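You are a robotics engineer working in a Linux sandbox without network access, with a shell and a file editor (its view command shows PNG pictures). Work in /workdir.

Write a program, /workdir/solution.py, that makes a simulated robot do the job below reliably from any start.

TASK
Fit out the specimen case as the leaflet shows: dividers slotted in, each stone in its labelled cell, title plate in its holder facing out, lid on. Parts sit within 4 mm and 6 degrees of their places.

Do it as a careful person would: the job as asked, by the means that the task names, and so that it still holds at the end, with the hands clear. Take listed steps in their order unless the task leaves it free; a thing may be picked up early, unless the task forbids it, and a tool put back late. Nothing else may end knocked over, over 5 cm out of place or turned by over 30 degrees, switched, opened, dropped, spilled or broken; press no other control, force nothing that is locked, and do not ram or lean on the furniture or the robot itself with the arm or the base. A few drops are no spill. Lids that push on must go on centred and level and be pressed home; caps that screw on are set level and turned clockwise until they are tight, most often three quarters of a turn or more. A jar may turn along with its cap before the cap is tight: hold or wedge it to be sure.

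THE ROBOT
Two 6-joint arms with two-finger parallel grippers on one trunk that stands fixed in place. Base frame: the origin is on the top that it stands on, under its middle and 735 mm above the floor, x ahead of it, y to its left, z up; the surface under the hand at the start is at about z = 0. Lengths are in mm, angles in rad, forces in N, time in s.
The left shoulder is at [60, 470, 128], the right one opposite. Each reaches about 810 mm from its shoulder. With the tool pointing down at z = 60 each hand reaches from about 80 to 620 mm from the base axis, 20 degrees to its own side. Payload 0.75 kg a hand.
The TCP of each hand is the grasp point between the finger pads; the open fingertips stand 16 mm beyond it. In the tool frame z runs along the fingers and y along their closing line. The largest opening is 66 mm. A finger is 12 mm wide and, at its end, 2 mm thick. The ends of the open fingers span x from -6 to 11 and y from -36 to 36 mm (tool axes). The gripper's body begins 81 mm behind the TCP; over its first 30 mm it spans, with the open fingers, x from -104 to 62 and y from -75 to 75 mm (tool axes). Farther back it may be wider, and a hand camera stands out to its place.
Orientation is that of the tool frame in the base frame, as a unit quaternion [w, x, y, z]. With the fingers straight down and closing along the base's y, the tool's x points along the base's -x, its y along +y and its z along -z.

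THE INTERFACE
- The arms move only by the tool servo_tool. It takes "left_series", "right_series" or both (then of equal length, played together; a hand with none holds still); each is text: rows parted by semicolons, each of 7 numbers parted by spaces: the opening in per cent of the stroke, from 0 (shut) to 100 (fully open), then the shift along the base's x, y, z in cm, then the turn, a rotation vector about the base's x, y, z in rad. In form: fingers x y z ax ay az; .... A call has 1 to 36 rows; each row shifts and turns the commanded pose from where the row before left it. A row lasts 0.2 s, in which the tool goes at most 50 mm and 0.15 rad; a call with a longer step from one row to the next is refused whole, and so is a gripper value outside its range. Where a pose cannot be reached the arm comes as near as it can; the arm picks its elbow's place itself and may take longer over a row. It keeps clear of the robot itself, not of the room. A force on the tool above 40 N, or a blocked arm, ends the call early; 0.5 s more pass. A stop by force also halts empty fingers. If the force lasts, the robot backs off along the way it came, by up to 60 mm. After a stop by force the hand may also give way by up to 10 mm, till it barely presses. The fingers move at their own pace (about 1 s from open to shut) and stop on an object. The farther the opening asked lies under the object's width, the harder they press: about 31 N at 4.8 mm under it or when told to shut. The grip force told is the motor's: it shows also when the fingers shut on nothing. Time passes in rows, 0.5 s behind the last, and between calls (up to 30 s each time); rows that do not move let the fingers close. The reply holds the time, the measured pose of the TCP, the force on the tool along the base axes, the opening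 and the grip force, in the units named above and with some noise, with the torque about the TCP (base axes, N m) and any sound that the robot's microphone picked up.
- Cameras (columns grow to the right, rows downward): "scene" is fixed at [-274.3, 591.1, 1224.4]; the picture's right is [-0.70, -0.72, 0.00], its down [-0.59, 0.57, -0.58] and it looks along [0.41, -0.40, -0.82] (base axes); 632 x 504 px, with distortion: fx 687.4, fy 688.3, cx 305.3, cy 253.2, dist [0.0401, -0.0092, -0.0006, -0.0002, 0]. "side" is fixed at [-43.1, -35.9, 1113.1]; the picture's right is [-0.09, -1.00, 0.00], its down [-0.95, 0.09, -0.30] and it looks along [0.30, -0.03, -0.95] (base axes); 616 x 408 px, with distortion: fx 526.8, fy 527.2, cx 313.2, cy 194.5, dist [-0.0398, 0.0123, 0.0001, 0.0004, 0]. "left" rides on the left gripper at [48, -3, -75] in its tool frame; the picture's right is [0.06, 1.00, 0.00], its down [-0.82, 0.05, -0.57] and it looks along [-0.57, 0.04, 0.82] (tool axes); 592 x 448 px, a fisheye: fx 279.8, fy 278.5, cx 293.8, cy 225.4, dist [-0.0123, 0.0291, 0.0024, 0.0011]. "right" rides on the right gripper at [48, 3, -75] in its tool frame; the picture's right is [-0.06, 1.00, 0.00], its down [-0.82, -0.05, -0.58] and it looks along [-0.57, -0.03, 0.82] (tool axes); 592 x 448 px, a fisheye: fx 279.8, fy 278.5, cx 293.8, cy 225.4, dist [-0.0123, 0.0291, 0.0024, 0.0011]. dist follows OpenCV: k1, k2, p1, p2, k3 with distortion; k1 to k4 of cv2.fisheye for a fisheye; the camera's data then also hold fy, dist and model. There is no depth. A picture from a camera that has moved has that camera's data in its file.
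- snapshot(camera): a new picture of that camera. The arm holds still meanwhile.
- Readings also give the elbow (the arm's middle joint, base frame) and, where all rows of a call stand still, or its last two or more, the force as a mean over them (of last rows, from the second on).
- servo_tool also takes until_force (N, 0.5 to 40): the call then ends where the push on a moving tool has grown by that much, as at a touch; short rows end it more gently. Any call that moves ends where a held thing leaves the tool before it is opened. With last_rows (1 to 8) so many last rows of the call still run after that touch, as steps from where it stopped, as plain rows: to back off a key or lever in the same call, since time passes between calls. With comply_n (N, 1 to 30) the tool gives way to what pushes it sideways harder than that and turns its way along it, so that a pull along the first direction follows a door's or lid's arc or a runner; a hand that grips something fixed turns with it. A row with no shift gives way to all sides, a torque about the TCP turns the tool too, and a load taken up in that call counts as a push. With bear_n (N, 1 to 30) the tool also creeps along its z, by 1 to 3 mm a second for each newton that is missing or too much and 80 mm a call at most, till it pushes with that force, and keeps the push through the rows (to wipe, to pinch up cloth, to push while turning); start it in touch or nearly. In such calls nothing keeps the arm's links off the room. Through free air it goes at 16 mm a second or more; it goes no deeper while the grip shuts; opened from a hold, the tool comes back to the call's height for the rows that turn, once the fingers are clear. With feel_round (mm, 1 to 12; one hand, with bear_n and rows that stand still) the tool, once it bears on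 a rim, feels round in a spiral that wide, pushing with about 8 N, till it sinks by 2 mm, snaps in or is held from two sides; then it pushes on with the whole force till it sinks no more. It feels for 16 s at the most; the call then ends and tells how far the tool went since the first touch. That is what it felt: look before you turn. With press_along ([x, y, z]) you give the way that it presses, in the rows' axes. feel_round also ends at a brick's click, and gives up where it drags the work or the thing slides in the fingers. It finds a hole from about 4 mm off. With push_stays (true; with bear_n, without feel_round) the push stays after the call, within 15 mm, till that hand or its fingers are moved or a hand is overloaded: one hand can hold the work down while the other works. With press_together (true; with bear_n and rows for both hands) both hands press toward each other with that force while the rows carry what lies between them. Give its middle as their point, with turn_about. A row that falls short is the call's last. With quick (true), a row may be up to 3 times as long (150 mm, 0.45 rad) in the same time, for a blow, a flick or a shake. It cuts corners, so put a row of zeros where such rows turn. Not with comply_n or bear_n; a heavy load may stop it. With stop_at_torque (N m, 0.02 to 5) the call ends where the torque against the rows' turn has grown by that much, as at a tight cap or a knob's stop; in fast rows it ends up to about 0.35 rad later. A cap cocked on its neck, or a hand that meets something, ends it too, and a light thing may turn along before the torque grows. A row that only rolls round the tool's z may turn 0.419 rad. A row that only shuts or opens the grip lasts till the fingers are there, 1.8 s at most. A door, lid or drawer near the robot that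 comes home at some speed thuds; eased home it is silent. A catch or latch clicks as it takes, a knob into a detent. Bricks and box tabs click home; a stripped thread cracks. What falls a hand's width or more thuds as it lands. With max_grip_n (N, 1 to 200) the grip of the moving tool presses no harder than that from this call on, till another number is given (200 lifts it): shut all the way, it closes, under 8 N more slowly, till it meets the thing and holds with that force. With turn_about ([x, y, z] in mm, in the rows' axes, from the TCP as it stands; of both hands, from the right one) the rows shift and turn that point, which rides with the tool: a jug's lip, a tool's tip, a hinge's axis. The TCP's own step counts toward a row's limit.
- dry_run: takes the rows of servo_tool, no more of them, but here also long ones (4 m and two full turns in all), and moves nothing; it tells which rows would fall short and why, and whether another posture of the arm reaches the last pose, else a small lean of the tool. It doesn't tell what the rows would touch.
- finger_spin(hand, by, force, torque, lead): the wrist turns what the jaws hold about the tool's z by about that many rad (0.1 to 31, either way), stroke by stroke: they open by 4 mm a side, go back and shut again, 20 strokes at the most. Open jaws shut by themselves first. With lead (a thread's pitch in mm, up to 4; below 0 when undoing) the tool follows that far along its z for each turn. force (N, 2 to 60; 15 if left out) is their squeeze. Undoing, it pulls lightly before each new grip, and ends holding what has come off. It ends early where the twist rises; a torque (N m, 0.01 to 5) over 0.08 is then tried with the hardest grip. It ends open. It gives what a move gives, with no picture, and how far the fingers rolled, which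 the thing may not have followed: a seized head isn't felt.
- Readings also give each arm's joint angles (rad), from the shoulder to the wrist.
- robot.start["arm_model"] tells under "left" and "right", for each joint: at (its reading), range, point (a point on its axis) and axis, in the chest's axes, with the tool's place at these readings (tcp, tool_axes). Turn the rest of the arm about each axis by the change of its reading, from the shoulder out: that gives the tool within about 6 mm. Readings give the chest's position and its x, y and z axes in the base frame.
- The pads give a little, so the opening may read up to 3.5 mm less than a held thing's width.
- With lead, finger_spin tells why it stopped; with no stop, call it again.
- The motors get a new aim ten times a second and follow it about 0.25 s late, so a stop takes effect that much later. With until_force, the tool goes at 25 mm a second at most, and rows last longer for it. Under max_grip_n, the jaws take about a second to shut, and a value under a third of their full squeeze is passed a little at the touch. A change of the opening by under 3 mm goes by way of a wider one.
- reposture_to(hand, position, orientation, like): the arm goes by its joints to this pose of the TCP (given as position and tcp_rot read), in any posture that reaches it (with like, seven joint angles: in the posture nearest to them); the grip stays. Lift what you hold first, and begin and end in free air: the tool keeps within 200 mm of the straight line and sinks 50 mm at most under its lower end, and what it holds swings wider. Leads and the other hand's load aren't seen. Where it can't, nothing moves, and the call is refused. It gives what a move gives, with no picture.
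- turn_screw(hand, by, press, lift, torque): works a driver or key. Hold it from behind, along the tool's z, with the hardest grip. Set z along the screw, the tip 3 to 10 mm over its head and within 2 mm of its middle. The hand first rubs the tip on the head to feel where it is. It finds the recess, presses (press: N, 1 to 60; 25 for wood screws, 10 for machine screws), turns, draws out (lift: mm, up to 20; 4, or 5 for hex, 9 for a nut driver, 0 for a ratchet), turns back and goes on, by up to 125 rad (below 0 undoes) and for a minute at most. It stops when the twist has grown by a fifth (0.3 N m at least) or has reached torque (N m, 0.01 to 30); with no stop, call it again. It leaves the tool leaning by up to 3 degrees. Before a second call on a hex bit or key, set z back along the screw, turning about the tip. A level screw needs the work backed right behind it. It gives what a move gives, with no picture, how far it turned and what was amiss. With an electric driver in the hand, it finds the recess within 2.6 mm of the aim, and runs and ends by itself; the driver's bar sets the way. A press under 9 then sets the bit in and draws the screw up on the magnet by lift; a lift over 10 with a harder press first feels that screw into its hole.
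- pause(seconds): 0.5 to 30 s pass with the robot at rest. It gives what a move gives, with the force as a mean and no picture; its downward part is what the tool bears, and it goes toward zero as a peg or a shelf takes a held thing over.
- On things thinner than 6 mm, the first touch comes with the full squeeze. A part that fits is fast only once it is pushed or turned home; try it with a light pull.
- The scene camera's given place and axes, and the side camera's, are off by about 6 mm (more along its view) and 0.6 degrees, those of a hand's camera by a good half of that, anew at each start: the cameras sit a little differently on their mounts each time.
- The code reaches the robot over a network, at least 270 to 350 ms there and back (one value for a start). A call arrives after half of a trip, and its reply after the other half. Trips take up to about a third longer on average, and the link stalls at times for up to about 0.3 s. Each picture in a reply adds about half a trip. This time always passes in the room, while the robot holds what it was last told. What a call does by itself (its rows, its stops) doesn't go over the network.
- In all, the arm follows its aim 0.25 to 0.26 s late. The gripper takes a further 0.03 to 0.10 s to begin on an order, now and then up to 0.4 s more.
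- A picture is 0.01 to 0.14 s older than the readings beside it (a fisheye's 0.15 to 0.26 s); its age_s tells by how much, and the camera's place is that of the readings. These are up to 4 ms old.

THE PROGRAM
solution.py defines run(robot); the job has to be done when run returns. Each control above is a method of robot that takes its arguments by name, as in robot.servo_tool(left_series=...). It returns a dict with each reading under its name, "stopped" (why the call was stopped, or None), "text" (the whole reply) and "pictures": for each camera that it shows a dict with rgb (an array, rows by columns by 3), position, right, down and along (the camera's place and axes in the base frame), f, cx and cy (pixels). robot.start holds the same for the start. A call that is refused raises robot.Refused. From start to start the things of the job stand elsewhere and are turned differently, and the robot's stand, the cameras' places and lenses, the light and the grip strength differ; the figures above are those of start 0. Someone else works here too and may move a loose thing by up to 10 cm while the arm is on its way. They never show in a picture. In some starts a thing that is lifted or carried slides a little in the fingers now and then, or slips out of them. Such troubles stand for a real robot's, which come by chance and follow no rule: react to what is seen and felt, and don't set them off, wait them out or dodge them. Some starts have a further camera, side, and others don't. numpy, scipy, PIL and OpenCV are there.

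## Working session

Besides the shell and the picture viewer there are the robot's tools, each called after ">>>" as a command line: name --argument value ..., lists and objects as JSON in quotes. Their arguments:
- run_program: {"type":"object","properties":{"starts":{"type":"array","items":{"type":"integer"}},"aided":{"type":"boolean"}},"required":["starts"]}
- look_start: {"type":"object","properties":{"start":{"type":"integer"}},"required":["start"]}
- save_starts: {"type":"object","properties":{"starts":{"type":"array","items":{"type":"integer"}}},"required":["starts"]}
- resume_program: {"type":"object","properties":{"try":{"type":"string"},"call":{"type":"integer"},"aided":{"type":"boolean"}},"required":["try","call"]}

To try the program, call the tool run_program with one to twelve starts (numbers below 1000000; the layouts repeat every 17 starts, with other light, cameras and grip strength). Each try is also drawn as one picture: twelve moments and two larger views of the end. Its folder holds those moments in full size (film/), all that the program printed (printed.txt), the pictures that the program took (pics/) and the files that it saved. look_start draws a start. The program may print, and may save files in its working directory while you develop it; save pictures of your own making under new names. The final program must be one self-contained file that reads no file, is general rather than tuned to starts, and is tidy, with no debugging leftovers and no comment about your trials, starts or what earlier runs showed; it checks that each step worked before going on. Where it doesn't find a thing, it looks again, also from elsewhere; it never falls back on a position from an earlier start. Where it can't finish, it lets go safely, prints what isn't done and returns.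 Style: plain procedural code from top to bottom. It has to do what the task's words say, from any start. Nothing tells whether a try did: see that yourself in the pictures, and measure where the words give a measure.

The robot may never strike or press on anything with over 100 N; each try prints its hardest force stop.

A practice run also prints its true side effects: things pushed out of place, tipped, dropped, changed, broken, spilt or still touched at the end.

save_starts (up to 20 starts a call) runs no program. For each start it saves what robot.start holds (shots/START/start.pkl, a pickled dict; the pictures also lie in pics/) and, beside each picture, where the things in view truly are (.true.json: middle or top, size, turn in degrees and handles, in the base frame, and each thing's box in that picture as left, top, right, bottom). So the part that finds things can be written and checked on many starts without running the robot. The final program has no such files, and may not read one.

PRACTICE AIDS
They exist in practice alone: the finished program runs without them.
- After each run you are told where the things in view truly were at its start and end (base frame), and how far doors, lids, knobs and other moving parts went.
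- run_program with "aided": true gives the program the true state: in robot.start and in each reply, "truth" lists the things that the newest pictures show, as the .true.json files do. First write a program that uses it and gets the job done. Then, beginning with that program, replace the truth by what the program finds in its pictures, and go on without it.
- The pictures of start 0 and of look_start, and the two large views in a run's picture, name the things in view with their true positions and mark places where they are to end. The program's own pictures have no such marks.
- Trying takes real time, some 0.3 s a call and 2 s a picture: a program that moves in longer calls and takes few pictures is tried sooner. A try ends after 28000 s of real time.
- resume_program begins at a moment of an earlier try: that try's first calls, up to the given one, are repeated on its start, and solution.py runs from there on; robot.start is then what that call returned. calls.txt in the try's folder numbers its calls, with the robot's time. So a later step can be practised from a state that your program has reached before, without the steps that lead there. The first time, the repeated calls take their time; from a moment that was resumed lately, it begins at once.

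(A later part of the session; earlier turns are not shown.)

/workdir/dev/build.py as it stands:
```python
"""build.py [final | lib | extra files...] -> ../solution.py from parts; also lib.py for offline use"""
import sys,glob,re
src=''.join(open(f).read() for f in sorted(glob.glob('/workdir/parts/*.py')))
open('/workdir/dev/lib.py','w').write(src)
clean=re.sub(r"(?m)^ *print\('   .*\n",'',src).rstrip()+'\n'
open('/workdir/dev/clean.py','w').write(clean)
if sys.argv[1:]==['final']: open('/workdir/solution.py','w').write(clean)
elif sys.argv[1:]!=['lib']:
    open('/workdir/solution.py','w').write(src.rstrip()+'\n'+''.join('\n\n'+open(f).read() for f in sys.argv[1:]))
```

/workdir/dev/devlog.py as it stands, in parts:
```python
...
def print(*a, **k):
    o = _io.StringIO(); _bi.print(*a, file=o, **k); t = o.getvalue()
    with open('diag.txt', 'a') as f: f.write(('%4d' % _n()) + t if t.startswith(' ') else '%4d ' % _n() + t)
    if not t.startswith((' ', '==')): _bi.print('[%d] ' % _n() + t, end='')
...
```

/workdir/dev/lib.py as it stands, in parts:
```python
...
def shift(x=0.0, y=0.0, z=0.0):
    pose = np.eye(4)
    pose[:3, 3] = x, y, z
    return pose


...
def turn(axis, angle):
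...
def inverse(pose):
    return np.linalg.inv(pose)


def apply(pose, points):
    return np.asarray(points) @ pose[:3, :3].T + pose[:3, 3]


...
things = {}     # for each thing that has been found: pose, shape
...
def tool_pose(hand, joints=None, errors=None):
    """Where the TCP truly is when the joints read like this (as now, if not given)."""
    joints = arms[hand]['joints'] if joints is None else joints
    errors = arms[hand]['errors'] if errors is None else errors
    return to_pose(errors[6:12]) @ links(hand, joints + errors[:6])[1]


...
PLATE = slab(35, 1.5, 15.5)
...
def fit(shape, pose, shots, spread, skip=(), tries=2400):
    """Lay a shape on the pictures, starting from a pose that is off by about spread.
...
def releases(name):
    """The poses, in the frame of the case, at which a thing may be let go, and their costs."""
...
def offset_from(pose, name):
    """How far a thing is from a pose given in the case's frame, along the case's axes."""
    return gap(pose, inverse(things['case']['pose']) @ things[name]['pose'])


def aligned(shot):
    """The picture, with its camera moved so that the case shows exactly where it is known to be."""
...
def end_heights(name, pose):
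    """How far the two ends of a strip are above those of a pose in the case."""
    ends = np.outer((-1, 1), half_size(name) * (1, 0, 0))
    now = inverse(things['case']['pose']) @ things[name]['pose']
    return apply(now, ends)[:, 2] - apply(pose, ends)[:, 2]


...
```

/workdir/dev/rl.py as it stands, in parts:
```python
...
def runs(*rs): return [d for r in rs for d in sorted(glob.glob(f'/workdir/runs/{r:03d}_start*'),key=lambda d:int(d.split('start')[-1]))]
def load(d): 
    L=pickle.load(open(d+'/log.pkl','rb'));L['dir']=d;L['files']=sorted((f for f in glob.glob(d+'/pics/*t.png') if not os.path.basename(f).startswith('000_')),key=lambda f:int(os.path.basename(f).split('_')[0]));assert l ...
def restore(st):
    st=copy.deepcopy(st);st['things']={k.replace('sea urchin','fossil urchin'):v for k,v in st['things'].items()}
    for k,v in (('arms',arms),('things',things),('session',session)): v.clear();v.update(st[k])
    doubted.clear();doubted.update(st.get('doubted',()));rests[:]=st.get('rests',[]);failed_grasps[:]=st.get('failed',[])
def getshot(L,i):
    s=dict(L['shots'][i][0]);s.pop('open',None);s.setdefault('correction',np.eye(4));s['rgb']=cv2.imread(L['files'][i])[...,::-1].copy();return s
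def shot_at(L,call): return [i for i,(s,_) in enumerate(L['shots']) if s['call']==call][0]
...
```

```bash
cd /workdir; ls; ls parts dev | head -150; cat parts/90_steps.py
```

```text
__pycache__
dev
parts
parts_012
parts_015
parts_016
parts_017
parts_018
parts_021
parts_027
parts_e32
parts_e38
pics
runs
shots
solution.py
solution_021.py
solution_027.py
start0
v
dev:
a1.py
a2.pkl
a2.py
a3.py
a3_19.pkl
a3_23.pkl
a4.py
a5.py
a6.py
a7.py
a8.py
a9.py
b1.py
b2.py
b3.py
b4.py
b5.py
b6.py
b7.py
b8.pkl
b8.py
b9.py
build.py
c1.py
c2.py
c20.py
c21.py
c2_0.pkl
c2_1.pkl
cal0.pkl
cal1.pkl
cal8.pkl
cal_27_221.pkl
cal_27_229.pkl
calib.pkl
clean.py
cov.npz
cov.py
cov2.py
d1.py
d2.py
d3.py
d4.py
d5.py
d6.py
devlog.py
e20.py
e21.py
e22.py
e23.py
e24.py
e25.py
e26.py
e27.py
e28.py
e29.py
e30.py
e31.py
e32.py
e33.py
e34.py
e35.py
e36.py
e37.py
e38.py
e39.py
e40.py
ed.py
f1.py
f2.py
f3.py
f4.py
fingers.pkl
g1.py
g10.py
g2.py
g3.py
g4.py
g5.py
g6.py
g7.py
g8.py
g9.py
geo.py
k1.py
k10.py
k11.py
k12.py
k13.py
k14.py
k15.py
k16.py
k17.py
k18.py
k19.py
k2.py
k20.py
k21.py
k3.py
k4.py
k5.py
k6.py
k7.py
k8.py
k9.py
kin.py
lib.py
m1.py
m2.py
m3.py
m4.py
m5.py
m6.py
m7.py
mini.py
mock.py
n1.py
n2.py
n3.py
n4.py
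n5.py
o1.txt
o2.txt
p1.py
p2.py
p3.py
probe.pkl
q1.py
q2.py
q3.py
q4.py
q5.py
q6.py
q7.py
q8.py
q9.py
r1.py
r2.py
r3.py
r4.py
r5.py
r6.py
r7.py
r8.py
recal.pkl
ringfit.py
ringposes.pkl
rl.py
rp.py
# --------------------------------------------------------------------------
# Taking hold, passing on and letting go
# --------------------------------------------------------------------------

BLANK_INK = 0.09    # the most print that the back of the title plate seems to bear


def go(hand, goal, step=14, within=None, most=np.inf):
    """Slide the TCP to a pose; with within, settle it there."""
    if slide(hand, goal, step):
        raise Trouble(f'the {hand} hand met something on its way')
    if within:
        settle(hand, goal, within, most)


def carry(hand, pose, **manner):
    """Slide the thing in a hand to a pose."""
    go(hand, pose @ inverse(arms[hand]['in_hand']), **manner)


def guide(hand, poses):
    """Lead the thing in a hand through some poses, one a row."""
    if follow(hand, joints_for(hand, np.array(poses) @ inverse(arms[hand]['in_hand']))):
        raise Trouble(f'the {hand} hand met something on its way')


def hover(hand, tool):
    travel(hand, joints_for(hand, hover_pose(hand, tool)))


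def take_hold(hand, name):
    """Close the fingers on a thing, which they draw to their middle."""
    arm = arms[hand]
    in_hand = inverse(tool_pose(hand)) @ things[name]['pose']
    width, opening = grip_widths(name, inverse(in_hand)), arm['opening']
    set_opening(hand, 0)
    print('   grip', hand, name, round(width, 1), arm['width'])
    if not (1 if name in STRIPS else width / 2) < arm['width'] < 1.35 * width + 4:
        doubted.add(name)
        set_opening(hand, opening)
        raise Trouble(f'the fingers did not close on the {name}')
    if name in STRIPS:
        along, across = in_hand[:3, 0] * (1, 0, 1), in_hand[:3, 1]
        if arm['width'] < 8:
            across = across * (0, 1, 0)
        axes = np.array([along, np.cross(np.cross(along, across), along), np.cross(along, across)])
        in_hand[:3, :3] = axes.T / length(axes)
    in_hand[1, 3] = 0
    arm.update(held=name, in_hand=in_hand, grip=arm['width'])


def let_go(hand, gap_width):
    arms[hand]['held'] = None
    set_opening(hand, arms[hand]['grip'] + gap_width)


def side_view(hand, name, pose):
    """Let a hand photograph a strip at this pose: the title, or the face that suits the hand."""
    half = half_size(name)
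    points = apply(pose, half * grid(np.linspace(-1, 1, 7), [0], (0, 1)))
    eyes = pose[:3, 3] + (np.outer((-1, 1), pose[:3, 1]) + (0, 0, 1)) * (90 + half[0] / 2)
    side = 0 if name == 'title plate' else length(eyes - SHOULDER[hand][:3, 3]).argmin()
    return look(hand, points, eyes[side], [name])


def title_ink():
    """Look at the title plate's -y side, and tell how much print it bears."""
    plate = things['title plate']
    shot = side_view(nearest_hand(plate['pose'][:3, 3]), 'title plate', plate['pose'])
    confirm('title plate', shot)
    face = plate['pose'] @ shift(y=-1.5) @ turn('x', np.pi / 2)
    image = np.log(plan_view(shot, face, (58, 18), 0.5)[0].sum(axis=2) + 20)
    image = cv2.GaussianBlur(image, (0, 0), 1)
    ink = cv2.morphologyEx(image, cv2.MORPH_BLACKHAT, np.ones((17, 17)))
    print('   title', np.median(ink[11:26].max(axis=0)).round(2))
    return np.median(ink[11:26].max(axis=0))


def face_plate():
    """Learn which side of the title plate bears the title, and turn its frame's -y that way."""
    plate = things['title plate']
    flip = HALF_TURN if plate['pose'][2, 2] > 0.9 else turn('x', np.pi)
    if plate['pose'][:3, 1] @ (plate['pose'][:3, 3] - (0, 0, 1000)) < 0:
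        plate['pose'] = plate['pose'] @ flip
    ink = title_ink()
    if ink < 0.15:
        plate['pose'], needed = plate['pose'] @ flip, BLANK_INK
        if plate['pose'][2, 1] < 0.7:
            with contextlib.suppress(Trouble):
                needed = title_ink()
        if ink > needed:
            plate['pose'] = plate['pose'] @ flip


def pick_up(name):
    """Pick a thing up after a close look. Tells the hand, and whether it is to pass it on."""
    if name == 'title plate':
        face_plate()
    hand, hold, opening, passing = choose_grasp(name, HANDS)
    for _ in range(3):
        arms[hand]['opening'] = opening
        before = things[name]['pose']
        try:
            hover(hand, before @ hold)
            confirm(name, photograph(hand))
        except Trouble:
            failed_grasps.append(before @ hold)
            raise
        if length(gap(before, things[name]['pose'])[:3]) < 10:
            break
    if name in STONES:
        _, hold, arms[hand]['opening'], passing = choose_grasp(name, [hand])
    goal = things[name]['pose'] @ hold
    if length(gap(tool_pose(hand), goal)[3:]) > 0.1:
        hover(hand, goal)
    if name in STRIPS and grip_widths(name, hold) > 20:
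        goal = shift(z=-1.5) @ goal
    # A grasp counts as failed until it has lifted the thing.
    failed_grasps.append(goal)
    go(hand, goal, within=1.6)
    print('   at grasp', (gap(goal, tool_pose(hand)) * [1, 1, 1, 57, 57, 57]).round(1))
    if length(gap(goal, tool_pose(hand))[:3]) > 6:
        raise Trouble(f'the {hand} hand does not get down to the {name}')
    take_hold(hand, name)
    rise(hand)
    failed_grasps.pop()
    return hand, passing


def hand_over(giver):
    """Pass a strip to the other hand in the air. Tells whether there was a way to do so."""
    name, taker = arms[giver]['held'], OTHER[giver]
    hold = inverse(arms[giver]['in_hand'])[None]
    way = (meeting(name, giver, hold, np.zeros(1))
           or meeting(name, giver, hold, np.zeros(1), direct=False))
    if way is None:
        return False
    _, given, taken, pose = way
    travel(giver, joints_for(giver, pose @ given))
    arms[taker]['opening'] = 24
    travel(taker, joints_for(taker, things[name]['pose'] @ taken @ shift(z=-50)))
    sight_held(giver, [photograph(taker)])
    go(taker, things[name]['pose'] @ taken, within=1.0)
    arms[giver]['held'] = None
    try:
        take_hold(taker, name)
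    except Trouble:
        arms[giver]['held'] = name
        doubted.discard(name)
        go(taker, tool_pose(taker) @ shift(z=-50))
        raise
    let_go(giver, 20)
    go(giver, tool_pose(giver) @ shift(z=-50))
    return True


def drop_of(name):
    """The shift that brings a thing down on to the table, the mat or the rim of the case."""
    points = carried_points(name, things[name]['pose'])
    below = support_height(points) + RIM_HEIGHT * covered(points, ['case'], 0)
    return shift(z=(below - points[:, 2]).max())


def set_aside(hand):
    """Leave a thing on the table, if possible where the other hand can fetch it."""
    name = arms[hand]['held']
    pose = free_spot(hand, name)
    hover(hand, pose @ inverse(arms[hand]['in_hand']))
    carry(hand, pose)
    let_go(hand, 16)
    things[name]['pose'] = drop_of(name) @ things[name]['pose']
    set_down.add(name)
    rise(hand)


# --------------------------------------------------------------------------
# Putting things into the case
# --------------------------------------------------------------------------

IN_CELL = 24.0      # a stone that is this near to the middle of its cell lies within its walls


def in_case(pose, up=0.0):
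    return things['case']['pose'] @ shift(z=up) @ pose


def offset_from(pose, name):
    """How far a thing is from a pose given in the case's frame, along the case's axes."""
    return gap(pose, inverse(things['case']['pose']) @ things[name]['pose'])


def aligned(shot):
    """The picture, with its camera moved so that the case shows exactly where it is known to be."""
    open_view(shot)
    pose, quality = fit(CASE, things['case']['pose'], [shot], (2, 2, 1.5, 0.3, 0.3, 0.5), ['case'])
    print('   aligned', round(quality, 2), (gap(things['case']['pose'], pose) * [1, 1, 1, 57, 57, 57]).round(1))
    if quality < 0.33:
        doubted.add('case')
        raise Trouble('the case is not where it was')
    return shot | {'correction': things['case']['pose'] @ inverse(pose)}


def sight_held(hand, shots, spread=(4, 1.5, 3, 1, 2, 0.7), slides=(0,)):
    """Learn from pictures how a thing sits in the hand."""
    name = arms[hand]['held']
    pose, quality = refit(name, things[name]['pose'], shots, spread, slides)
    print('   held by', hand, 'seen by', [shot['hand'] for shot in shots], round(quality, 2), (gap(np.eye(4), inverse(things[name]['pose']) @ pose) * [1, 1, 1, 57, 57, 57]).round(1))
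    if quality < 0.4:
        raise Trouble(f'the {name} is not seen well in the hand')
    things[name]['pose'], arms[hand]['in_hand'] = pose, inverse(tool_pose(hand)) @ pose


def jiggle(hand, pose, swing):
    """Lower the thing in a hand to a pose, in small circles so that it finds its way in."""
    way = gap(pose, things[arms[hand]['held']]['pose'])[:3]
    left = np.linspace(1, 0, 3 + 6 * max(2, round(length(way) / 8)))[1:]
    angles = np.arange(len(left)) * np.pi / 3
    sway = np.c_[np.sin(angles), -np.cos(angles)] @ pose[:3, :2].T * swing
    sway[-2:] = 0
    guide(hand, [shift(*offset) @ pose for offset in np.outer(left, way) + sway])


def end_heights(name, pose):
    """How far the two ends of a strip are above those of a pose in the case."""
    ends = np.outer((-1, 1), half_size(name) * (1, 0, 0))
    now = inverse(things['case']['pose']) @ things[name]['pose']
    return apply(now, ends)[:, 2] - apply(pose, ends)[:, 2]


def insert_divider(hand, name, release, shot):
    """Lower a divider into its slots in stages, while the other hand's camera watches its ends."""
    observer = OTHER[hand]
    side = aligned(side_view(observer, name, in_case(release, 35)))
    sight_held(hand, [shot, side], (4, 0.6, 3, 0.3, 3, 0.5), slides=range(-60, 61, 30))
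    carry(hand, in_case(release, RIM_HEIGHT + 2), within=1.0)
    print('   at 44', (offset_from(release, name) * [1, 1, 1, 57, 57, 57]).round(1))
    for up, limit, swing in ((20, 30, 1.8), (-2, 12, 1.1), (-5, 3.5, 1.1)):
        jiggle(hand, in_case(release, up), swing)
        print('   at', up, (offset_from(release, name) * [1, 1, 1, 57, 57, 57]).round(1))
        sight_held(hand, [aligned(photograph(observer))], (2, 0, 3, 0, 2.5, 0))
        print('   ends', end_heights(name, release).round(1))
        if end_heights(name, release).max() > limit:
            raise Trouble(f'the {name} does not go into its slots')
        if end_heights(name, release).max() < 3:
            break
    let_go(hand, 14)
    rise(hand)
    return photograph(observer)


def leave_stone(hand, name):
    """Let go of a stone in its cell, rise, and photograph it."""
    arm = arms[hand]
    let_go(hand, 8)
    # Fingers that press against the walls of the cell would lift the case.
    for _ in range(4):
        if arm['width'] < arm['opening'] - 1.5:
            print('   wedged', arm['width'], arm['opening'])
            set_opening(hand, arm['width'] - 1)
            go(hand, shift(z=4) @ tool_pose(hand))
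            let_go(hand, 8)
    rise(hand)
    return seat_view(name, hand)


def insert_stone(hand, name, release, shot):
    """Lower a stone into its cell and let it go."""
    carry(hand, in_case(release, 28), within=1.6)
    carry(hand, in_case(release), step=8, within=2.0, most=5.5)
    print('   at', (offset_from(release, name) * [1, 1, 1, 57, 57, 57]).round(1), release[2, 3] - seat(name)[2, 3])
    return leave_stone(hand, name)


# The way of the title plate's left lower corner into the holder: down along the case's wall,
# sideways against the holder's post, and level. Each row: x, y, z, and the plate's tip.
PLATE_WAY = np.array([(-4, -4, 14, 0.13), (0.5, -4, 10, 0.13), (0.5, -4, 1.5, 0.13),
                      (0.8, 2.3, 1.5, 0.13), (0.8, 2.3, 2, 0), (0.8, 0.8, -2, 0)])


def plate_poses(release, rows):
    corner = PLATE_FOOT + (0, 35, 0)
    return [in_case(shift(*corner + row[:3]) @ turn('x', -row[3]) @ shift(*-corner) @ release)
            for row in rows]


def lead_plate(hand, release, rows):
    """Lead the title plate along a part of its way. Tells how far it has stayed above its end."""
    legs = [np.linspace(start, end, 6)[1:] for start, end in zip(rows, rows[1:])]
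    poses = plate_poses(release, np.vstack(legs))
    guide(hand, poses)
    print('   led', (gap(poses[-1], things['title plate']['pose']) * [1, 1, 1, 57, 57, 57]).round(1))
    return things['title plate']['pose'][2, 3] - poses[-1][2, 3]


def tipped_plate(hand, shots):
    """The title plate's pose as pictures show it, after it may have tipped between the fingers."""
    pivot = apply(inverse(arms[hand]['in_hand']), np.array([0, 0, 13.0])) * (1, 0, 1)
    tips = shift(*pivot) @ turn('y', np.radians(range(-20, 21, 5))) @ shift(*-pivot)
    fits = [fit(PLATE, start, shots, (1, 0.7, 1, 1.5, 2, 0.7), ['title plate'], 800)
            for start in things['title plate']['pose'] @ tips]
    return max(fits, key=lambda found: found[1])[0]


def insert_plate(hand, name, release, shot):
    """Lead the title plate into its holder corner first, and let go if it is seen to be down."""
    observer = OTHER[hand]
    side = aligned(side_view(observer, name, in_case(release, 10)))
    sight_held(hand, [shot, side], (2, 0.4, 2, 0.5, 3, 0.5))
    carry(hand, plate_poses(release, [PLATE_WAY[0] + (-4, 0, 22, 0)])[0])
    carry(hand, plate_poses(release, PLATE_WAY)[0], within=1.0)
    confirm('case', photograph(hand))
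    # The corner has to be down in the holder before it goes sideways.
    high = lead_plate(hand, release, PLATE_WAY[:3])
    for _ in range(2):
        if high > 1.5:
            high = lead_plate(hand, release, [PLATE_WAY[2] + (0, 0, high, 0), PLATE_WAY[2]])
    if high < 3:
        lead_plate(hand, release, PLATE_WAY[2:])
    print('   at end', (offset_from(release, name) * [1, 1, 1, 57, 57, 57]).round(1))
    high = offset_from(release, name)[2]
    shots = [aligned(photograph(hand)), aligned(photograph(observer))]
    things[name]['pose'] = tipped_plate(hand, shots)
    sight_held(hand, shots, (0.4,) * 6)
    print('   ends', end_heights(name, release).round(1), (offset_from(release, name) * [1, 1, 1, 57, 57, 57]).round(1))
    if high > 2.5 or end_heights(name, release).max() > 4.7:
        go(hand, shift(z=14) @ tool_pose(hand), step=4)
        raise Trouble(f'the {name} does not go into its holder')
    let_go(hand, 5)
    go(hand, shift(z=20) @ tool_pose(hand) @ shift(z=-10))
    rise(hand)
    return seat_view(name)


def insert_lid(hand, name, release, shot):
    """Lower the lid, in wider and wider circles, until it has sunk in between the walls."""
    sight_held(hand, [shot], (1.5, 1.5, 1.5, 1.5, 1.5, 1.5))
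    carry(hand, in_case(release, 11), within=0.9)
    print('   at 11', (offset_from(release, name) * [1, 1, 1, 57, 57, 57]).round(1))
    for swing in (1.5, 3, 4, 5):
        jiggle(hand, in_case(release, -3), swing)
        print('   at -3', (offset_from(release, name) * [1, 1, 1, 57, 57, 57]).round(1))
        if offset_from(release, name)[2] < 2:
            let_go(hand, 20)
            go(hand, shift(z=50) @ tool_pose(hand))
            return seat_view(name)
    raise Trouble('the lid does not go in between the walls')


def seat_view(name, hand=None):
    """Photograph a thing's place in the case."""
    pose, half = in_case(seat(name)), half_size(name)
    hand = hand or nearest_hand(pose[:3, 3])
    if name in STRIPS:
        return side_view(hand, name, pose)
    eye = pose[:3, 3] + (-30, 0, 150 + half.max() / 2)
    return look(hand, apply(pose, half * CORNERS), eye, [name])


def nearest_seat(name):
    """A thing's place in the case, with the thing turned the way round that it is."""
    return min(seat(name), seat(name) @ HALF_TURN,
               key=lambda place: length(offset_from(place, name)[3:]))


def sight_seat(name, shot):
    """Learn from a picture how a thing lies that ought to be in its place."""
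    shot = aligned(shot)
    doubted.add(name)
    if name not in STONES:
        spread = 1.5, 1.5, 3, 1.5, 250 / half_size(name)[0], 0.7
        pose, quality = refit(name, in_case(nearest_seat(name)), [shot], spread)
        print('   seat quality', round(quality, 2))
        if quality > 0.45:
            note(name, pose)
    elif outline := outline_in_case(name, shot):
        sight_stone(name, outline, shot)


def centre_stone(name):
    """Slide a stone that lies in its cell, but off the middle, to that middle if there is room."""
    while is_known(name) and nudged.count(name) < 3:
        lie = inverse(things['case']['pose']) @ things[name]['pose']
        way = (in_case(seat(name)) - in_case(lie))[:2, 3]
        print('   off middle', (lie - seat(name))[:2, 3].round(1))
        if not (3 < length(way) < IN_CELL and (nudge := choose_nudge(name, way))):
            return
        nudged.append(name)
        hand, hold, opening = nudge
        arms[hand]['opening'] = opening
        hover(hand, in_case(lie) @ hold)
        confirm('case', photograph(hand))
        things[name]['pose'] = in_case(lie)
        go(hand, in_case(lie, 20) @ hold, within=1.0)
        go(hand, in_case(lie) @ hold, step=8)
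        print('   at nudge', (gap(in_case(lie) @ hold, tool_pose(hand)) * [1, 1, 1, 57, 57, 57]).round(1))
        take_hold(hand, name)
        carry(hand, shift(*way, 1) @ in_case(lie), within=1.0, most=5.5)
        sight_seat(name, leave_stone(hand, name))


def take_seat(name):
    """Count a thing as done if it has been seen in its place. Tells whether it has."""
    if name in STONES:
        centre_stone(name)
    place, corners = nearest_seat(name), half_size(name) * CORNERS
    off = length(offset_from(place, name)[:3])
    askew = length(apply(things[name]['pose'], corners) - apply(in_case(place), corners)).max()
    print('   seat', is_known(name), round(off, 1), round(askew, 1), (offset_from(place, name) * [1, 1, 1, 57, 57, 57]).round(1))
    if is_known(name) and (off < IN_CELL if name in STONES else off < 3.5 and askew < 5.5):
        things[name].update(seat=place, pose=in_case(place))
        if off > 4:
            print(f'{name}: it is left in its cell, {off:.1f} mm from the middle')
    return 'seat' in things[name]


def deliver(hand, name):
    """Bring the thing in a hand to its place. Tells whether that hand could reach it."""
    hold = inverse(arms[hand]['in_hand'])
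    costs = release_costs(hand, name, hold[None])[0]
    if not np.isfinite(costs).any():
        return False
    release = releases(name)[0][costs.argmin()]
    hover(hand, in_case(release) @ hold)
    shot = photograph(hand)
    confirm('case', shot)
    insert = (insert_stone if name in STONES else insert_divider if name in DIVIDERS
              else insert_lid if name == 'lid' else insert_plate)
    sight_seat(name, insert(hand, name, release, shot))
    if not take_seat(name):
        raise Trouble(f'the {name} is not seen in its place')
    return True


def advance(name):
    """Do the next thing that it takes to get a thing into its place."""
    if not is_known('case'):
        find_again('case')
    hand, passing = next((hand for hand in HANDS if arms[hand]['held'] == name), None), False
    if hand is None:
        if name in things and length(offset_from(seat(name), name)[:3]) < 25:
            sight_seat(name, seat_view(name))
        if not is_known(name):
            find_again(name)
        if take_seat(name):
            return
        hand, passing = pick_up(name)
    if (passing or not deliver(hand, name)) and not (name in STRIPS and hand_over(hand)):
        set_aside(hand)


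def put_down(hand):
    """Get rid of a thing that cannot be brought to its place: on a free spot, or where it is."""
    with contextlib.suppress(Trouble):
        rise(hand)
        set_aside(hand)
    if name := arms[hand]['held']:
        with contextlib.suppress(Trouble):
            go(hand, drop_of(name) @ tool_pose(hand), step=6)
        with contextlib.suppress(Trouble):
            let_go(hand, 16)
        doubted.add(name)


def put_in_place(name):
    """Try to get a thing into its place, and end with empty hands. Tells whether it is there."""
    for _ in range(10):
        if 'seat' in things.get(name, {}):
            break
        for hand in HANDS:
            with contextlib.suppress(Trouble):
                rise(hand)
        try:
            advance(name)
        except Trouble as trouble:
            print(f'{name}: {trouble}')
            if isinstance(trouble, Lost):
                break
    for hand in set(HANDS) - set(free_hands()):
        put_down(hand)
    return 'seat' in things.get(name, {})
```

```bash
cd /workdir; cat dev/q2.py; grep -n "def refit" -A32 parts/80_locate.py; grep -n "^def fit" -A45 parts/*.py; ls runs | tail -5; ls runs/029* | head
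```

```text
from rl import *
import sys,re,io,contextlib
name='title plate';rl_=releases(name)[0][0]
def tips(hand,shots,spread=(1,0.7,1,1.5,2,0.7)):
    pose=things[name]['pose'];grip=apply(inverse(pose)@tool_pose(hand),np.array([0,0,13.]))*(1,0,1)
    out=[]
    for a in np.radians(range(-15,16,5)):
        p,q=fit(PLATE,pose@shift(*grip)@turn('y',a)@shift(*-grip),shots,spread,[name],800)
        out.append((q,p))
    return out,grip
def show(hand,shots,tag):
    pose=things[name]['pose']
    out,grip=tips(hand,shots);q,p=max(out,key=lambda f:f[0]);z=offset_from(rl_,name)[2];things[name]['pose']=p
    print(tag,hand,'grip',grip[[0,2]].round(),'z %.1f'%z,np.array([o[0] for o in out]),'best',end_heights(name,rl_).round(1),'y %.1f'%offset_from(rl_,name)[1],flush=True);things[name]['pose']=pose
if __name__=='__main__':
  for d in runs(17,18,19)[int(sys.argv[1])::2]:
    L=load(d);txt=open(d+'/diag.txt').read()
    for m in re.finditer(r'(\d+) +at end',txt):
        c=int(m.group(1));i=shot_at(L,c+1);restore(L['shots'][i+1][1])
        hand=L['shots'][i][0]['hand']
        with contextlib.redirect_stdout(io.StringIO()): shots=[aligned(getshot(L,i)),aligned(getshot(L,i+1))]
        show(hand,shots,d[-3:]+' %d'%c+(' FAIL' if 'does not go' in txt[m.end():m.end()+700] else ' ok  '))
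157:def refit(name, pose, shots, spread, slides=(0,)):
158-    """Fit a part where it is thought to be, unless it shows clearly better farther off."""
159-    near = fit(SHAPES[name], pose, shots, spread, [name])
160-    far = max((fit(SHAPES[name], pose @ shift(along), shots, np.multiply(spread, 2.5), [name])
161-               for along in slides), key=lambda found: found[1])
162-    return far if far[1] > near[1] + 0.04 else near
163-
164-
165-def sight_stone(name, outline, shot):
166-    """Enter a stone from a close picture, more exactly than its outline alone tells."""
167-    note_stone(name, outline)
168-    pose = things[name]['pose']
169-    if name == 'quartz crystal':
170-        starts = [pose @ way @ shift(along) for way in (np.eye(4), HALF_TURN) for along in (0, 5)]
171-        pose, quality = max((fit(CRYSTAL, start, [shot], (3, 1.5, 0.3, 0.1, 0.1, 6), [name], 800)
172-                             for start in starts), key=lambda found: found[1])
173-        print('   crystal', round(quality, 2))
174-        if quality > 0.5:
175-            widths = widths_of(apply(pose, CRYSTAL['edges'][:, :3])) + 1
176-            return note_stone(name, outline | {'middle': pose[:3, 3], 'widths': widths})
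177-    if lies_in_case(name):
178-        note_stone(name, outline | cut_out(name, shot))
179-
180-
181-def lies_in_case(name):
182-    return support_height(things[name]['pose'][None, :3, 3])[0] == CARD_HEIGHT
183-
184-
185-def confirm(name, shot):
186-    """Make a thing's place exact from a close picture, in which it has to show where expected."""
187-    pose = things[name]['pose']
188-    if name in STONES and lies_in_case(name):
189-        if outline := outline_in_case(name, shot):
parts/50_fit.py:86:def fit(shape, pose, shots, spread, skip=(), tries=2400):
parts/50_fit.py-87-    """Lay a shape on the pictures, starting from a pose that is off by about spread.
parts/50_fit.py-88-
parts/50_fit.py-89-    The spread is in the shape's axes (3 in mm, 3 in degrees). Gives the pose and a quality
parts/50_fit.py-90-    (0 to 1) that is high if the pictures confirm many edges, in every part of the shape.
parts/50_fit.py-91-    """
parts/50_fit.py-92-    spread = np.r_[spread[:3], np.radians(spread[3:])] + 1e-4
parts/50_fit.py-93-    done = np.zeros(6)
parts/50_fit.py-94-    for scale, tries in ((1, tries), (0.3, tries // 4), (0.05, 0)):
parts/50_fit.py-95-        traces = [found for shot in shots
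parts/50_fit.py-96-                  if (found := trace(shot, shape, pose, spread * scale, skip))]
parts/50_fit.py-97-        if not traces:
parts/50_fit.py-98-            return pose, 0.0
parts/50_fit.py-99-        points, rates, offsets, weights = (np.vstack([found[key] for found in traces])
parts/50_fit.py-100-                                           for key in ('points', 'rates', 'offsets', 'weights'))
parts/50_fit.py-101-        scale = scale if tries else 1
parts/50_fit.py-102-        rates = rates if tries else rates / 0.05
parts/50_fit.py-103-        change = best_change(rates, offsets, weights, done * scale, tries)
parts/50_fit.py-104-        pose = pose @ to_pose(change * scale * spread)
parts/50_fit.py-105-        done += change * scale
parts/50_fit.py-106-    match = agreement(offsets, weights, rates @ change, 0.9)[0]
parts/50_fit.py-107-    part = (3 * points[:, 0] / (np.abs(shape['edges'][:, 0]).max() + 0.1) + 3).astype(int)
parts/50_fit.py-108-    shares = (np.bincount(part, match) + 6 * match.mean()) / (np.bincount(part) + 6)
parts/50_fit.py-109-    return pose, (2 * match.mean() + shares.min()) / 3 * match.sum() / (match.sum() + 3)
parts/50_fit.py-110-
parts/50_fit.py-111-
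029_start132
029_start134
029_start135
029_start136
029_start229
runs/029_start117:
calls.txt
diag.txt
film
film.png
log.pkl
pics
printed.txt
solution.py
```

```bash
cd /workdir; cat dev/x9.py; cat dev/devlog.py; cat dev/rl.py
```

```text
def run(robot):
    global let_go, find_stones, STRIPS
    begin(robot)
    real_find = find_stones
    find_stones = lambda *a: None
    explore(); mark('explored')
    find_stones = real_find
    real_let_go, count = let_go, [0]
    def trial_let_go(hand, gap_width):
        if gap_width == 5 and count[0] < 3:
            count[0] += 1
            go(hand, shift(z=14) @ tool_pose(hand), step=4)
            raise Trouble('trial')
        real_let_go(hand, gap_width)
    let_go = trial_let_go
    print(put_in_place('title plate'))
# ---- development wrapper ----
import pickle as _pk, copy as _cp, time as _tm, traceback as _tb
np.set_printoptions(suppress=True, linewidth=200, precision=2)
LOG = dict(calls=[], shots=[], marks=[], notes=[])
import builtins as _bi, io as _io
def print(*a, **k):
    o = _io.StringIO(); _bi.print(*a, file=o, **k); t = o.getvalue()
    with open('diag.txt', 'a') as f: f.write(('%4d' % _n()) + t if t.startswith(' ') else '%4d ' % _n() + t)
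    if not t.startswith((' ', '==')): _bi.print('[%d] ' % _n() + t, end='')
class _Proxy:
    def __init__(s, r): s._r = r; s.start = r.start; s.Refused = r.Refused
    def __getattr__(s, n):
        f = getattr(s._r, n)
        def call(**k):
            r = f(**k)
            LOG['calls'].append((n, k, {a: b for a, b in r.items() if a != 'pictures'}))
            if r.get('stopped'): print('   [%d] stopped: %s' % (_n(), r['stopped']))
            t = r.get('text', '')
            for line in t.splitlines():
                if any(w in line.lower() for w in ('reach', 'sound', 'heard', 'thud', 'click')): print('   [%d] %s' % (_n(), line[:200]))
            return r
        return call
_BASE = [0]
def _n(): return _BASE[0] + len(LOG['calls'])
def _state(): return _cp.deepcopy(dict(arms=arms, doubted=doubted, rests=rests, failed=failed_grasps, things={k: {a: b for a, b in v.items() if a != 'shots'} for k, v in things.items()}, session={k: v for k, v in session.items() if k not in ('robot', 'shots')}))
def mark(name): LOG['marks'].append((name, _n(), _state())); print('== [%d] %s  (cpu %.0f)' % (_n(), name, _tm.process_time())); _dump()
def _dump(): _pk.dump(LOG, open('log.pkl', 'wb'))
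_photo = photograph
def photograph(hand):
    s = _photo(hand); s['call'] = _n()
    LOG['shots'].append(({k: v for k, v in s.items() if k != 'rgb'}, _state()))
    return s
_run = run
def run(robot):
    LOG['start'] = {a: b for a, b in robot.start.items() if a != 'pictures'}
    try: _run(_Proxy(robot))
    except Exception: print(_tb.format_exc())
    finally: mark('end')
"""offline access to a run's log"""
import pickle,glob,os,copy,time,json,numpy as np,cv2,u,lib
from lib import *
np.set_printoptions(suppress=True,linewidth=220,precision=2)
def rundir(r,s=None): return sorted(glob.glob(f'/workdir/runs/{r:03d}_start{"*" if s is None else s}'))[0]
def runs(*rs): return [d for r in rs for d in sorted(glob.glob(f'/workdir/runs/{r:03d}_start*'),key=lambda d:int(d.split('start')[-1]))]
def load(d): 
    L=pickle.load(open(d+'/log.pkl','rb'));L['dir']=d;L['files']=sorted((f for f in glob.glob(d+'/pics/*t.png') if not os.path.basename(f).startswith('000_')),key=lambda f:int(os.path.basename(f).split('_')[0]));assert len(L['files'])>=len(L['shots']);return L
def restore(st):
    st=copy.deepcopy(st);st['things']={k.replace('sea urchin','fossil urchin'):v for k,v in st['things'].items()}
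    for k,v in (('arms',arms),('things',things),('session',session)): v.clear();v.update(st[k])
    doubted.clear();doubted.update(st.get('doubted',()));rests[:]=st.get('rests',[]);failed_grasps[:]=st.get('failed',[])
def getshot(L,i):
    s=dict(L['shots'][i][0]);s.pop('open',None);s.setdefault('correction',np.eye(4));s['rgb']=cv2.imread(L['files'][i])[...,::-1].copy();return s
def shot_at(L,call): return [i for i,(s,_) in enumerate(L['shots']) if s['call']==call][0]
def at(L,name): restore([m for m in L['marks'] if m[0]==name][0][2])
def draw(shot,items,k=1,gam=.7):
    im=(255*(shot['rgb']/255.)**gam).astype(np.uint8)
    if k!=1: im=cv2.resize(im,None,fx=k,fy=k,interpolation=cv2.INTER_CUBIC)
    cam=camera_pose(shot)
    for shape,pose,col in items:
        e=shape['edges'];ok=~behind(apply(inverse(pose),cam[:3,3]),e[:,:3],shape['screens'],.3)
        for a,b in zip(*[(project(shot,apply(inverse(cam)@pose,e[ok,:3]+s*e[ok,3:6]*.7))+.5)*k-.5 for s in (-1,1)]):
            cv2.line(im,np.int32(a*16).tolist(),np.int32(b*16).tolist(),col,1,cv2.LINE_AA,4)
    return im
def rel(a,b): return gap(np.eye(4),inverse(a)@b)*[1,1,1,57.3,57.3,57.3]
def vec(T): return rel(np.eye(4),T)
def readings(L,c):
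    take_readings(L['calls'][c-1][2])
```

```bash
cd /workdir/dev; export OMP_NUM_THREADS=1; python build.py lib; cat > q10.py <<'E'
from rl import *
import sys,re,io,contextlib
name='title plate';rl_=releases(name)[0][0]
R=[int(a) for a in sys.argv[2:]]
for d in runs(*R)[int(sys.argv[1])::2]:
    L=load(d);txt=open(d+'/diag.txt').read()
    for m in re.finditer(r'(\d+) +at end',txt):
        c=int(m.group(1));i=shot_at(L,c+1);restore(L['shots'][i+1][1])
        hand=L['shots'][i][0]['hand']
        try:
            with contextlib.redirect_stdout(io.StringIO()): shots=[aligned(getshot(L,i)),aligned(getshot(L,i+1))]
        except Trouble: continue
        pose=things[name]['pose'];grip=apply(inverse(pose)@tool_pose(hand),np.array([0,0,13.]))*(1,0,1)
        out=[fit(PLATE,pose@shift(*grip)@turn('y',a)@shift(*-grip),shots,(1,0.7,1,1.5,2,0.7),[name],800) for a in np.radians(range(-20,21,5))]
        z=offset_from(rl_,name)[2];ends=[]
        for p,q in out:
            things[name]['pose']=p;ends.append(end_heights(name,rl_))
        b=int(np.argmax([o[1] for o in out]))
        print(d[-12:],c,hand[0],grip[[0,2]].round(),'z %4.1f'%z,np.array([o[1] for o in out]),'mid',ends[4].round(1),'best',b-4,ends[b].round(1),flush=True)
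E
(timeout 280 python q10.py 0 29 > o1.txt 2>&1 &) ; timeout 280 python q10.py 1 29 > o2.txt 2>&1; sleep 3; cat o1.txt o2.txt
```

```text
029_start117 99 r [-5. 11.] z -2.1 [0.47 0.56 0.54 0.66 0.68 0.68 0.58 0.58 0.69] mid [-1.8 -2.4] best 4 [  8.3 -14. ]
029_start117 114 r [-6. 10.] z  0.8 [0.41 0.4  0.44 0.53 0.64 0.67 0.58 0.56 0.51] mid [-0.1  0.1] best 1 [ 1.9 -1.7]
029_start117 130 r [-5.  9.] z -0.1 [0.56 0.53 0.61 0.63 0.66 0.57 0.48 0.63 0.6 ] mid [-0.  -0.9] best 0 [-0.  -0.9]
029_start117 147 r [-5. 10.] z  0.4 [0.43 0.48 0.47 0.58 0.59 0.51 0.54 0.49 0.56] mid [-1.  -0.5] best 0 [-1.  -0.5]
029_start117 166 r [-4. 11.] z  2.2 [0.54 0.63 0.74 0.75 0.56 0.62 0.56 0.56 0.49] mid [2.7 2.5] best -1 [-1.5  6.2]
029_start117 185 r [-6.  9.] z  2.1 [0.53 0.61 0.73 0.73 0.69 0.56 0.48 0.5  0.41] mid [-0.6  4.2] best -1 [-1.3  6.1]
029_start117 201 r [-6.  9.] z  0.8 [0.53 0.52 0.52 0.7  0.67 0.62 0.58 0.54 0.46] mid [ 0.2 -0.4] best -1 [-0.5  1.6]
029_start130 98 l [ 4. 12.] z  4.6 [0.66 0.71 0.73 0.73 0.67 0.64 0.62 0.5  0.54] mid [3.6 6.2] best -1 [1.4 8.1]
029_start130 114 l [ 4. 11.] z  1.5 [0.56 0.67 0.69 0.78 0.77 0.74 0.55 0.58 0.56] mid [1.4 1.8] best -1 [-2.1  2.3]
029_start130 131 l [ 4. 12.] z  0.8 [0.65 0.72 0.73 0.67 0.77 0.74 0.57 0.52 0.48] mid [0.5 0.5] best 0 [0.5 0.5]
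029_start130 147 l [ 3. 12.] z  0.2 [0.61 0.69 0.68 0.72 0.75 0.71 0.57 0.5  0.54] mid [-0.6  0.6] best 0 [-0.6  0.6]
029_start130 161 l [ 4. 12.] z  0.9 [0.67 0.74 0.69 0.7  0.73 0.72 0.59 0.57 0.46] mid [1.1 1.3] best -3 [-9.3  8.5]
029_start130 175 l [ 4. 12.] z  0.6 [0.65 0.66 0.7  0.65 0.68 0.65 0.55 0.55 0.48] mid [1.  0.6] best -2 [-6.9  5.8]
029_start130 192 l [ 5. 12.] z  0.7 [0.69 0.69 0.67 0.65 0.67 0.61 0.53 0.47 0.47] mid [0.6 0.7] best -4 [-11.8  10.8]
029_start130 209 l [ 6. 18.] z -2.5 [0.61 0.61 0.65 0.66 0.69 0.66 0.64 0.62 0.57] mid [-1.2 -1.7] best 0 [-1.2 -1.7]
029_start134 101 r [-3. 13.] z -1.9 [0.46 0.47 0.53 0.57 0.61 0.65 0.55 0.59 0.53] mid [-1.4 -2.4] best 1 [ 0.2 -6.1]
029_start134 120 r [-4. 13.] z -1.5 [0.44 0.42 0.53 0.56 0.65 0.64 0.63 0.56 0.51] mid [-1.7 -1.7] best 0 [-1.7 -1.7]
029_start134 139 r [-4. 13.] z -0.0 [0.37 0.44 0.44 0.57 0.7  0.64 0.61 0.41 0.49] mid [-0.3 -0. ] best 0 [-0.3 -0. ]
029_start134 158 r [-3. 13.] z -2.1 [0.46 0.42 0.54 0.71 0.67 0.65 0.59 0.56 0.57] mid [-1.5 -2.6] best -1 [-3.9 -0.1]
029_start136 98 r [-2. 10.] z -0.5 [0.59 0.59 0.56 0.6  0.63 0.6  0.49 0.6  0.52] mid [-0.5 -1. ] best 0 [-0.5 -1. ]
029_start136 114 r [-0. 20.] z -6.7 [0.46 0.46 0.47 0.5  0.66 0.51 0.55 0.49 0.55] mid [-5.5 -6.3] best 0 [-5.5 -6.3]
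029_start136 130 r [-3. 11.] z -0.6 [0.4  0.47 0.57 0.63 0.71 0.66 0.59 0.52 0.53] mid [-1.8 -2.7] best 0 [-1.8 -2.7]
029_start136 149 r [-3. 14.] z -3.4 [0.49 0.5  0.64 0.69 0.74 0.66 0.68 0.68 0.59] mid [-4.5 -2.6] best 0 [-4.5 -2.6]
029_start127 99 r [-2. 12.] z -0.9 [0.49 0.58 0.63 0.72 0.77 0.75 0.62 0.52 0.46] mid [-0.7 -1. ] best 0 [-0.7 -1. ]
029_start127 118 r [-2. 13.] z  2.0 [0.53 0.55 0.69 0.7  0.65 0.46 0.41 0.49 0.4 ] mid [-0.9  2.7] best -1 [-1.2  6.1]
029_start127 135 r [-3. 11.] z  0.7 [0.38 0.47 0.62 0.71 0.71 0.68 0.56 0.56 0.47] mid [-0.7  0.4] best -1 [-0.8  1.5]
029_start127 149 r [-2. 11.] z  0.4 [0.5  0.45 0.53 0.65 0.69 0.65 0.61 0.45 0.45] mid [-0.4 -0.6] best 0 [-0.4 -0.6]
029_start127 166 r [-3. 11.] z -0.1 [0.4  0.49 0.46 0.71 0.72 0.73 0.56 0.46 0.47] mid [-1.4  0.1] best 1 [-0.7 -0.9]
029_start132 98 l [ 3. 15.] z  2.1 [0.45 0.52 0.58 0.5  0.65 0.6  0.64 0.48 0.41] mid [3.1 1.6] best 0 [3.1 1.6]
029_start132 115 l [ 3. 12.] z  0.6 [0.48 0.47 0.49 0.56 0.63 0.57 0.51 0.48 0.47] mid [-0.   0.8] best 0 [-0.   0.8]
029_start132 133 l [ 3. 11.] z  0.3 [0.59 0.57 0.63 0.66 0.69 0.68 0.59 0.61 0.47] mid [ 0.1 -0.2] best 0 [ 0.1 -0.2]
029_start132 148 l [ 4. 10.] z  1.1 [0.52 0.54 0.53 0.63 0.68 0.63 0.63 0.56 0.46] mid [0.3 0.2] best 0 [0.3 0.2]
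029_start135 102 l [ 2. 11.] z  1.1 [0.61 0.63 0.59 0.64 0.66 0.73 0.58 0.55 0.49] mid [-0.3  0. ] best 1 [2.5 0.2]
029_start135 119 l [ 2. 10.] z  1.3 [0.58 0.63 0.6  0.66 0.7  0.7  0.66 0.6  0.49] mid [1.1 1.6] best 0 [1.1 1.6]
029_start135 133 l [ 3. 10.] z  1.6 [0.55 0.57 0.49 0.67 0.69 0.58 0.6  0.57 0.53] mid [1.4 1.4] best 0 [1.4 1.4]
029_start135 147 l [ 2. 10.] z  1.0 [0.58 0.61 0.55 0.62 0.69 0.6  0.59 0.63 0.51] mid [-0.3  0.9] best 0 [-0.3  0.9]
029_start229 98 r [-4. 10.] z -1.3 [0.57 0.6  0.56 0.65 0.68 0.69 0.57 0.55 0.48] mid [-1.4 -1.6] best 1 [ 0.7 -4.9]
029_start229 117 r [-5. 11.] z -0.3 [0.49 0.48 0.53 0.54 0.72 0.73 0.61 0.58 0.51] mid [ 0.5 -1. ] best 1 [ 0.7 -2.8]
029_start229 134 r [-5. 11.] z  1.1 [0.42 0.53 0.49 0.47 0.59 0.56 0.57 0.5  0.47] mid [0.7 0.4] best 0 [0.7 0.4]
029_start229 151 r [-5. 14.] z -0.1 [0.46 0.43 0.53 0.62 0.59 0.62 0.55 0.6  0.53] mid [-0.1 -0.6] best 1 [ 0.  -2.8]
```

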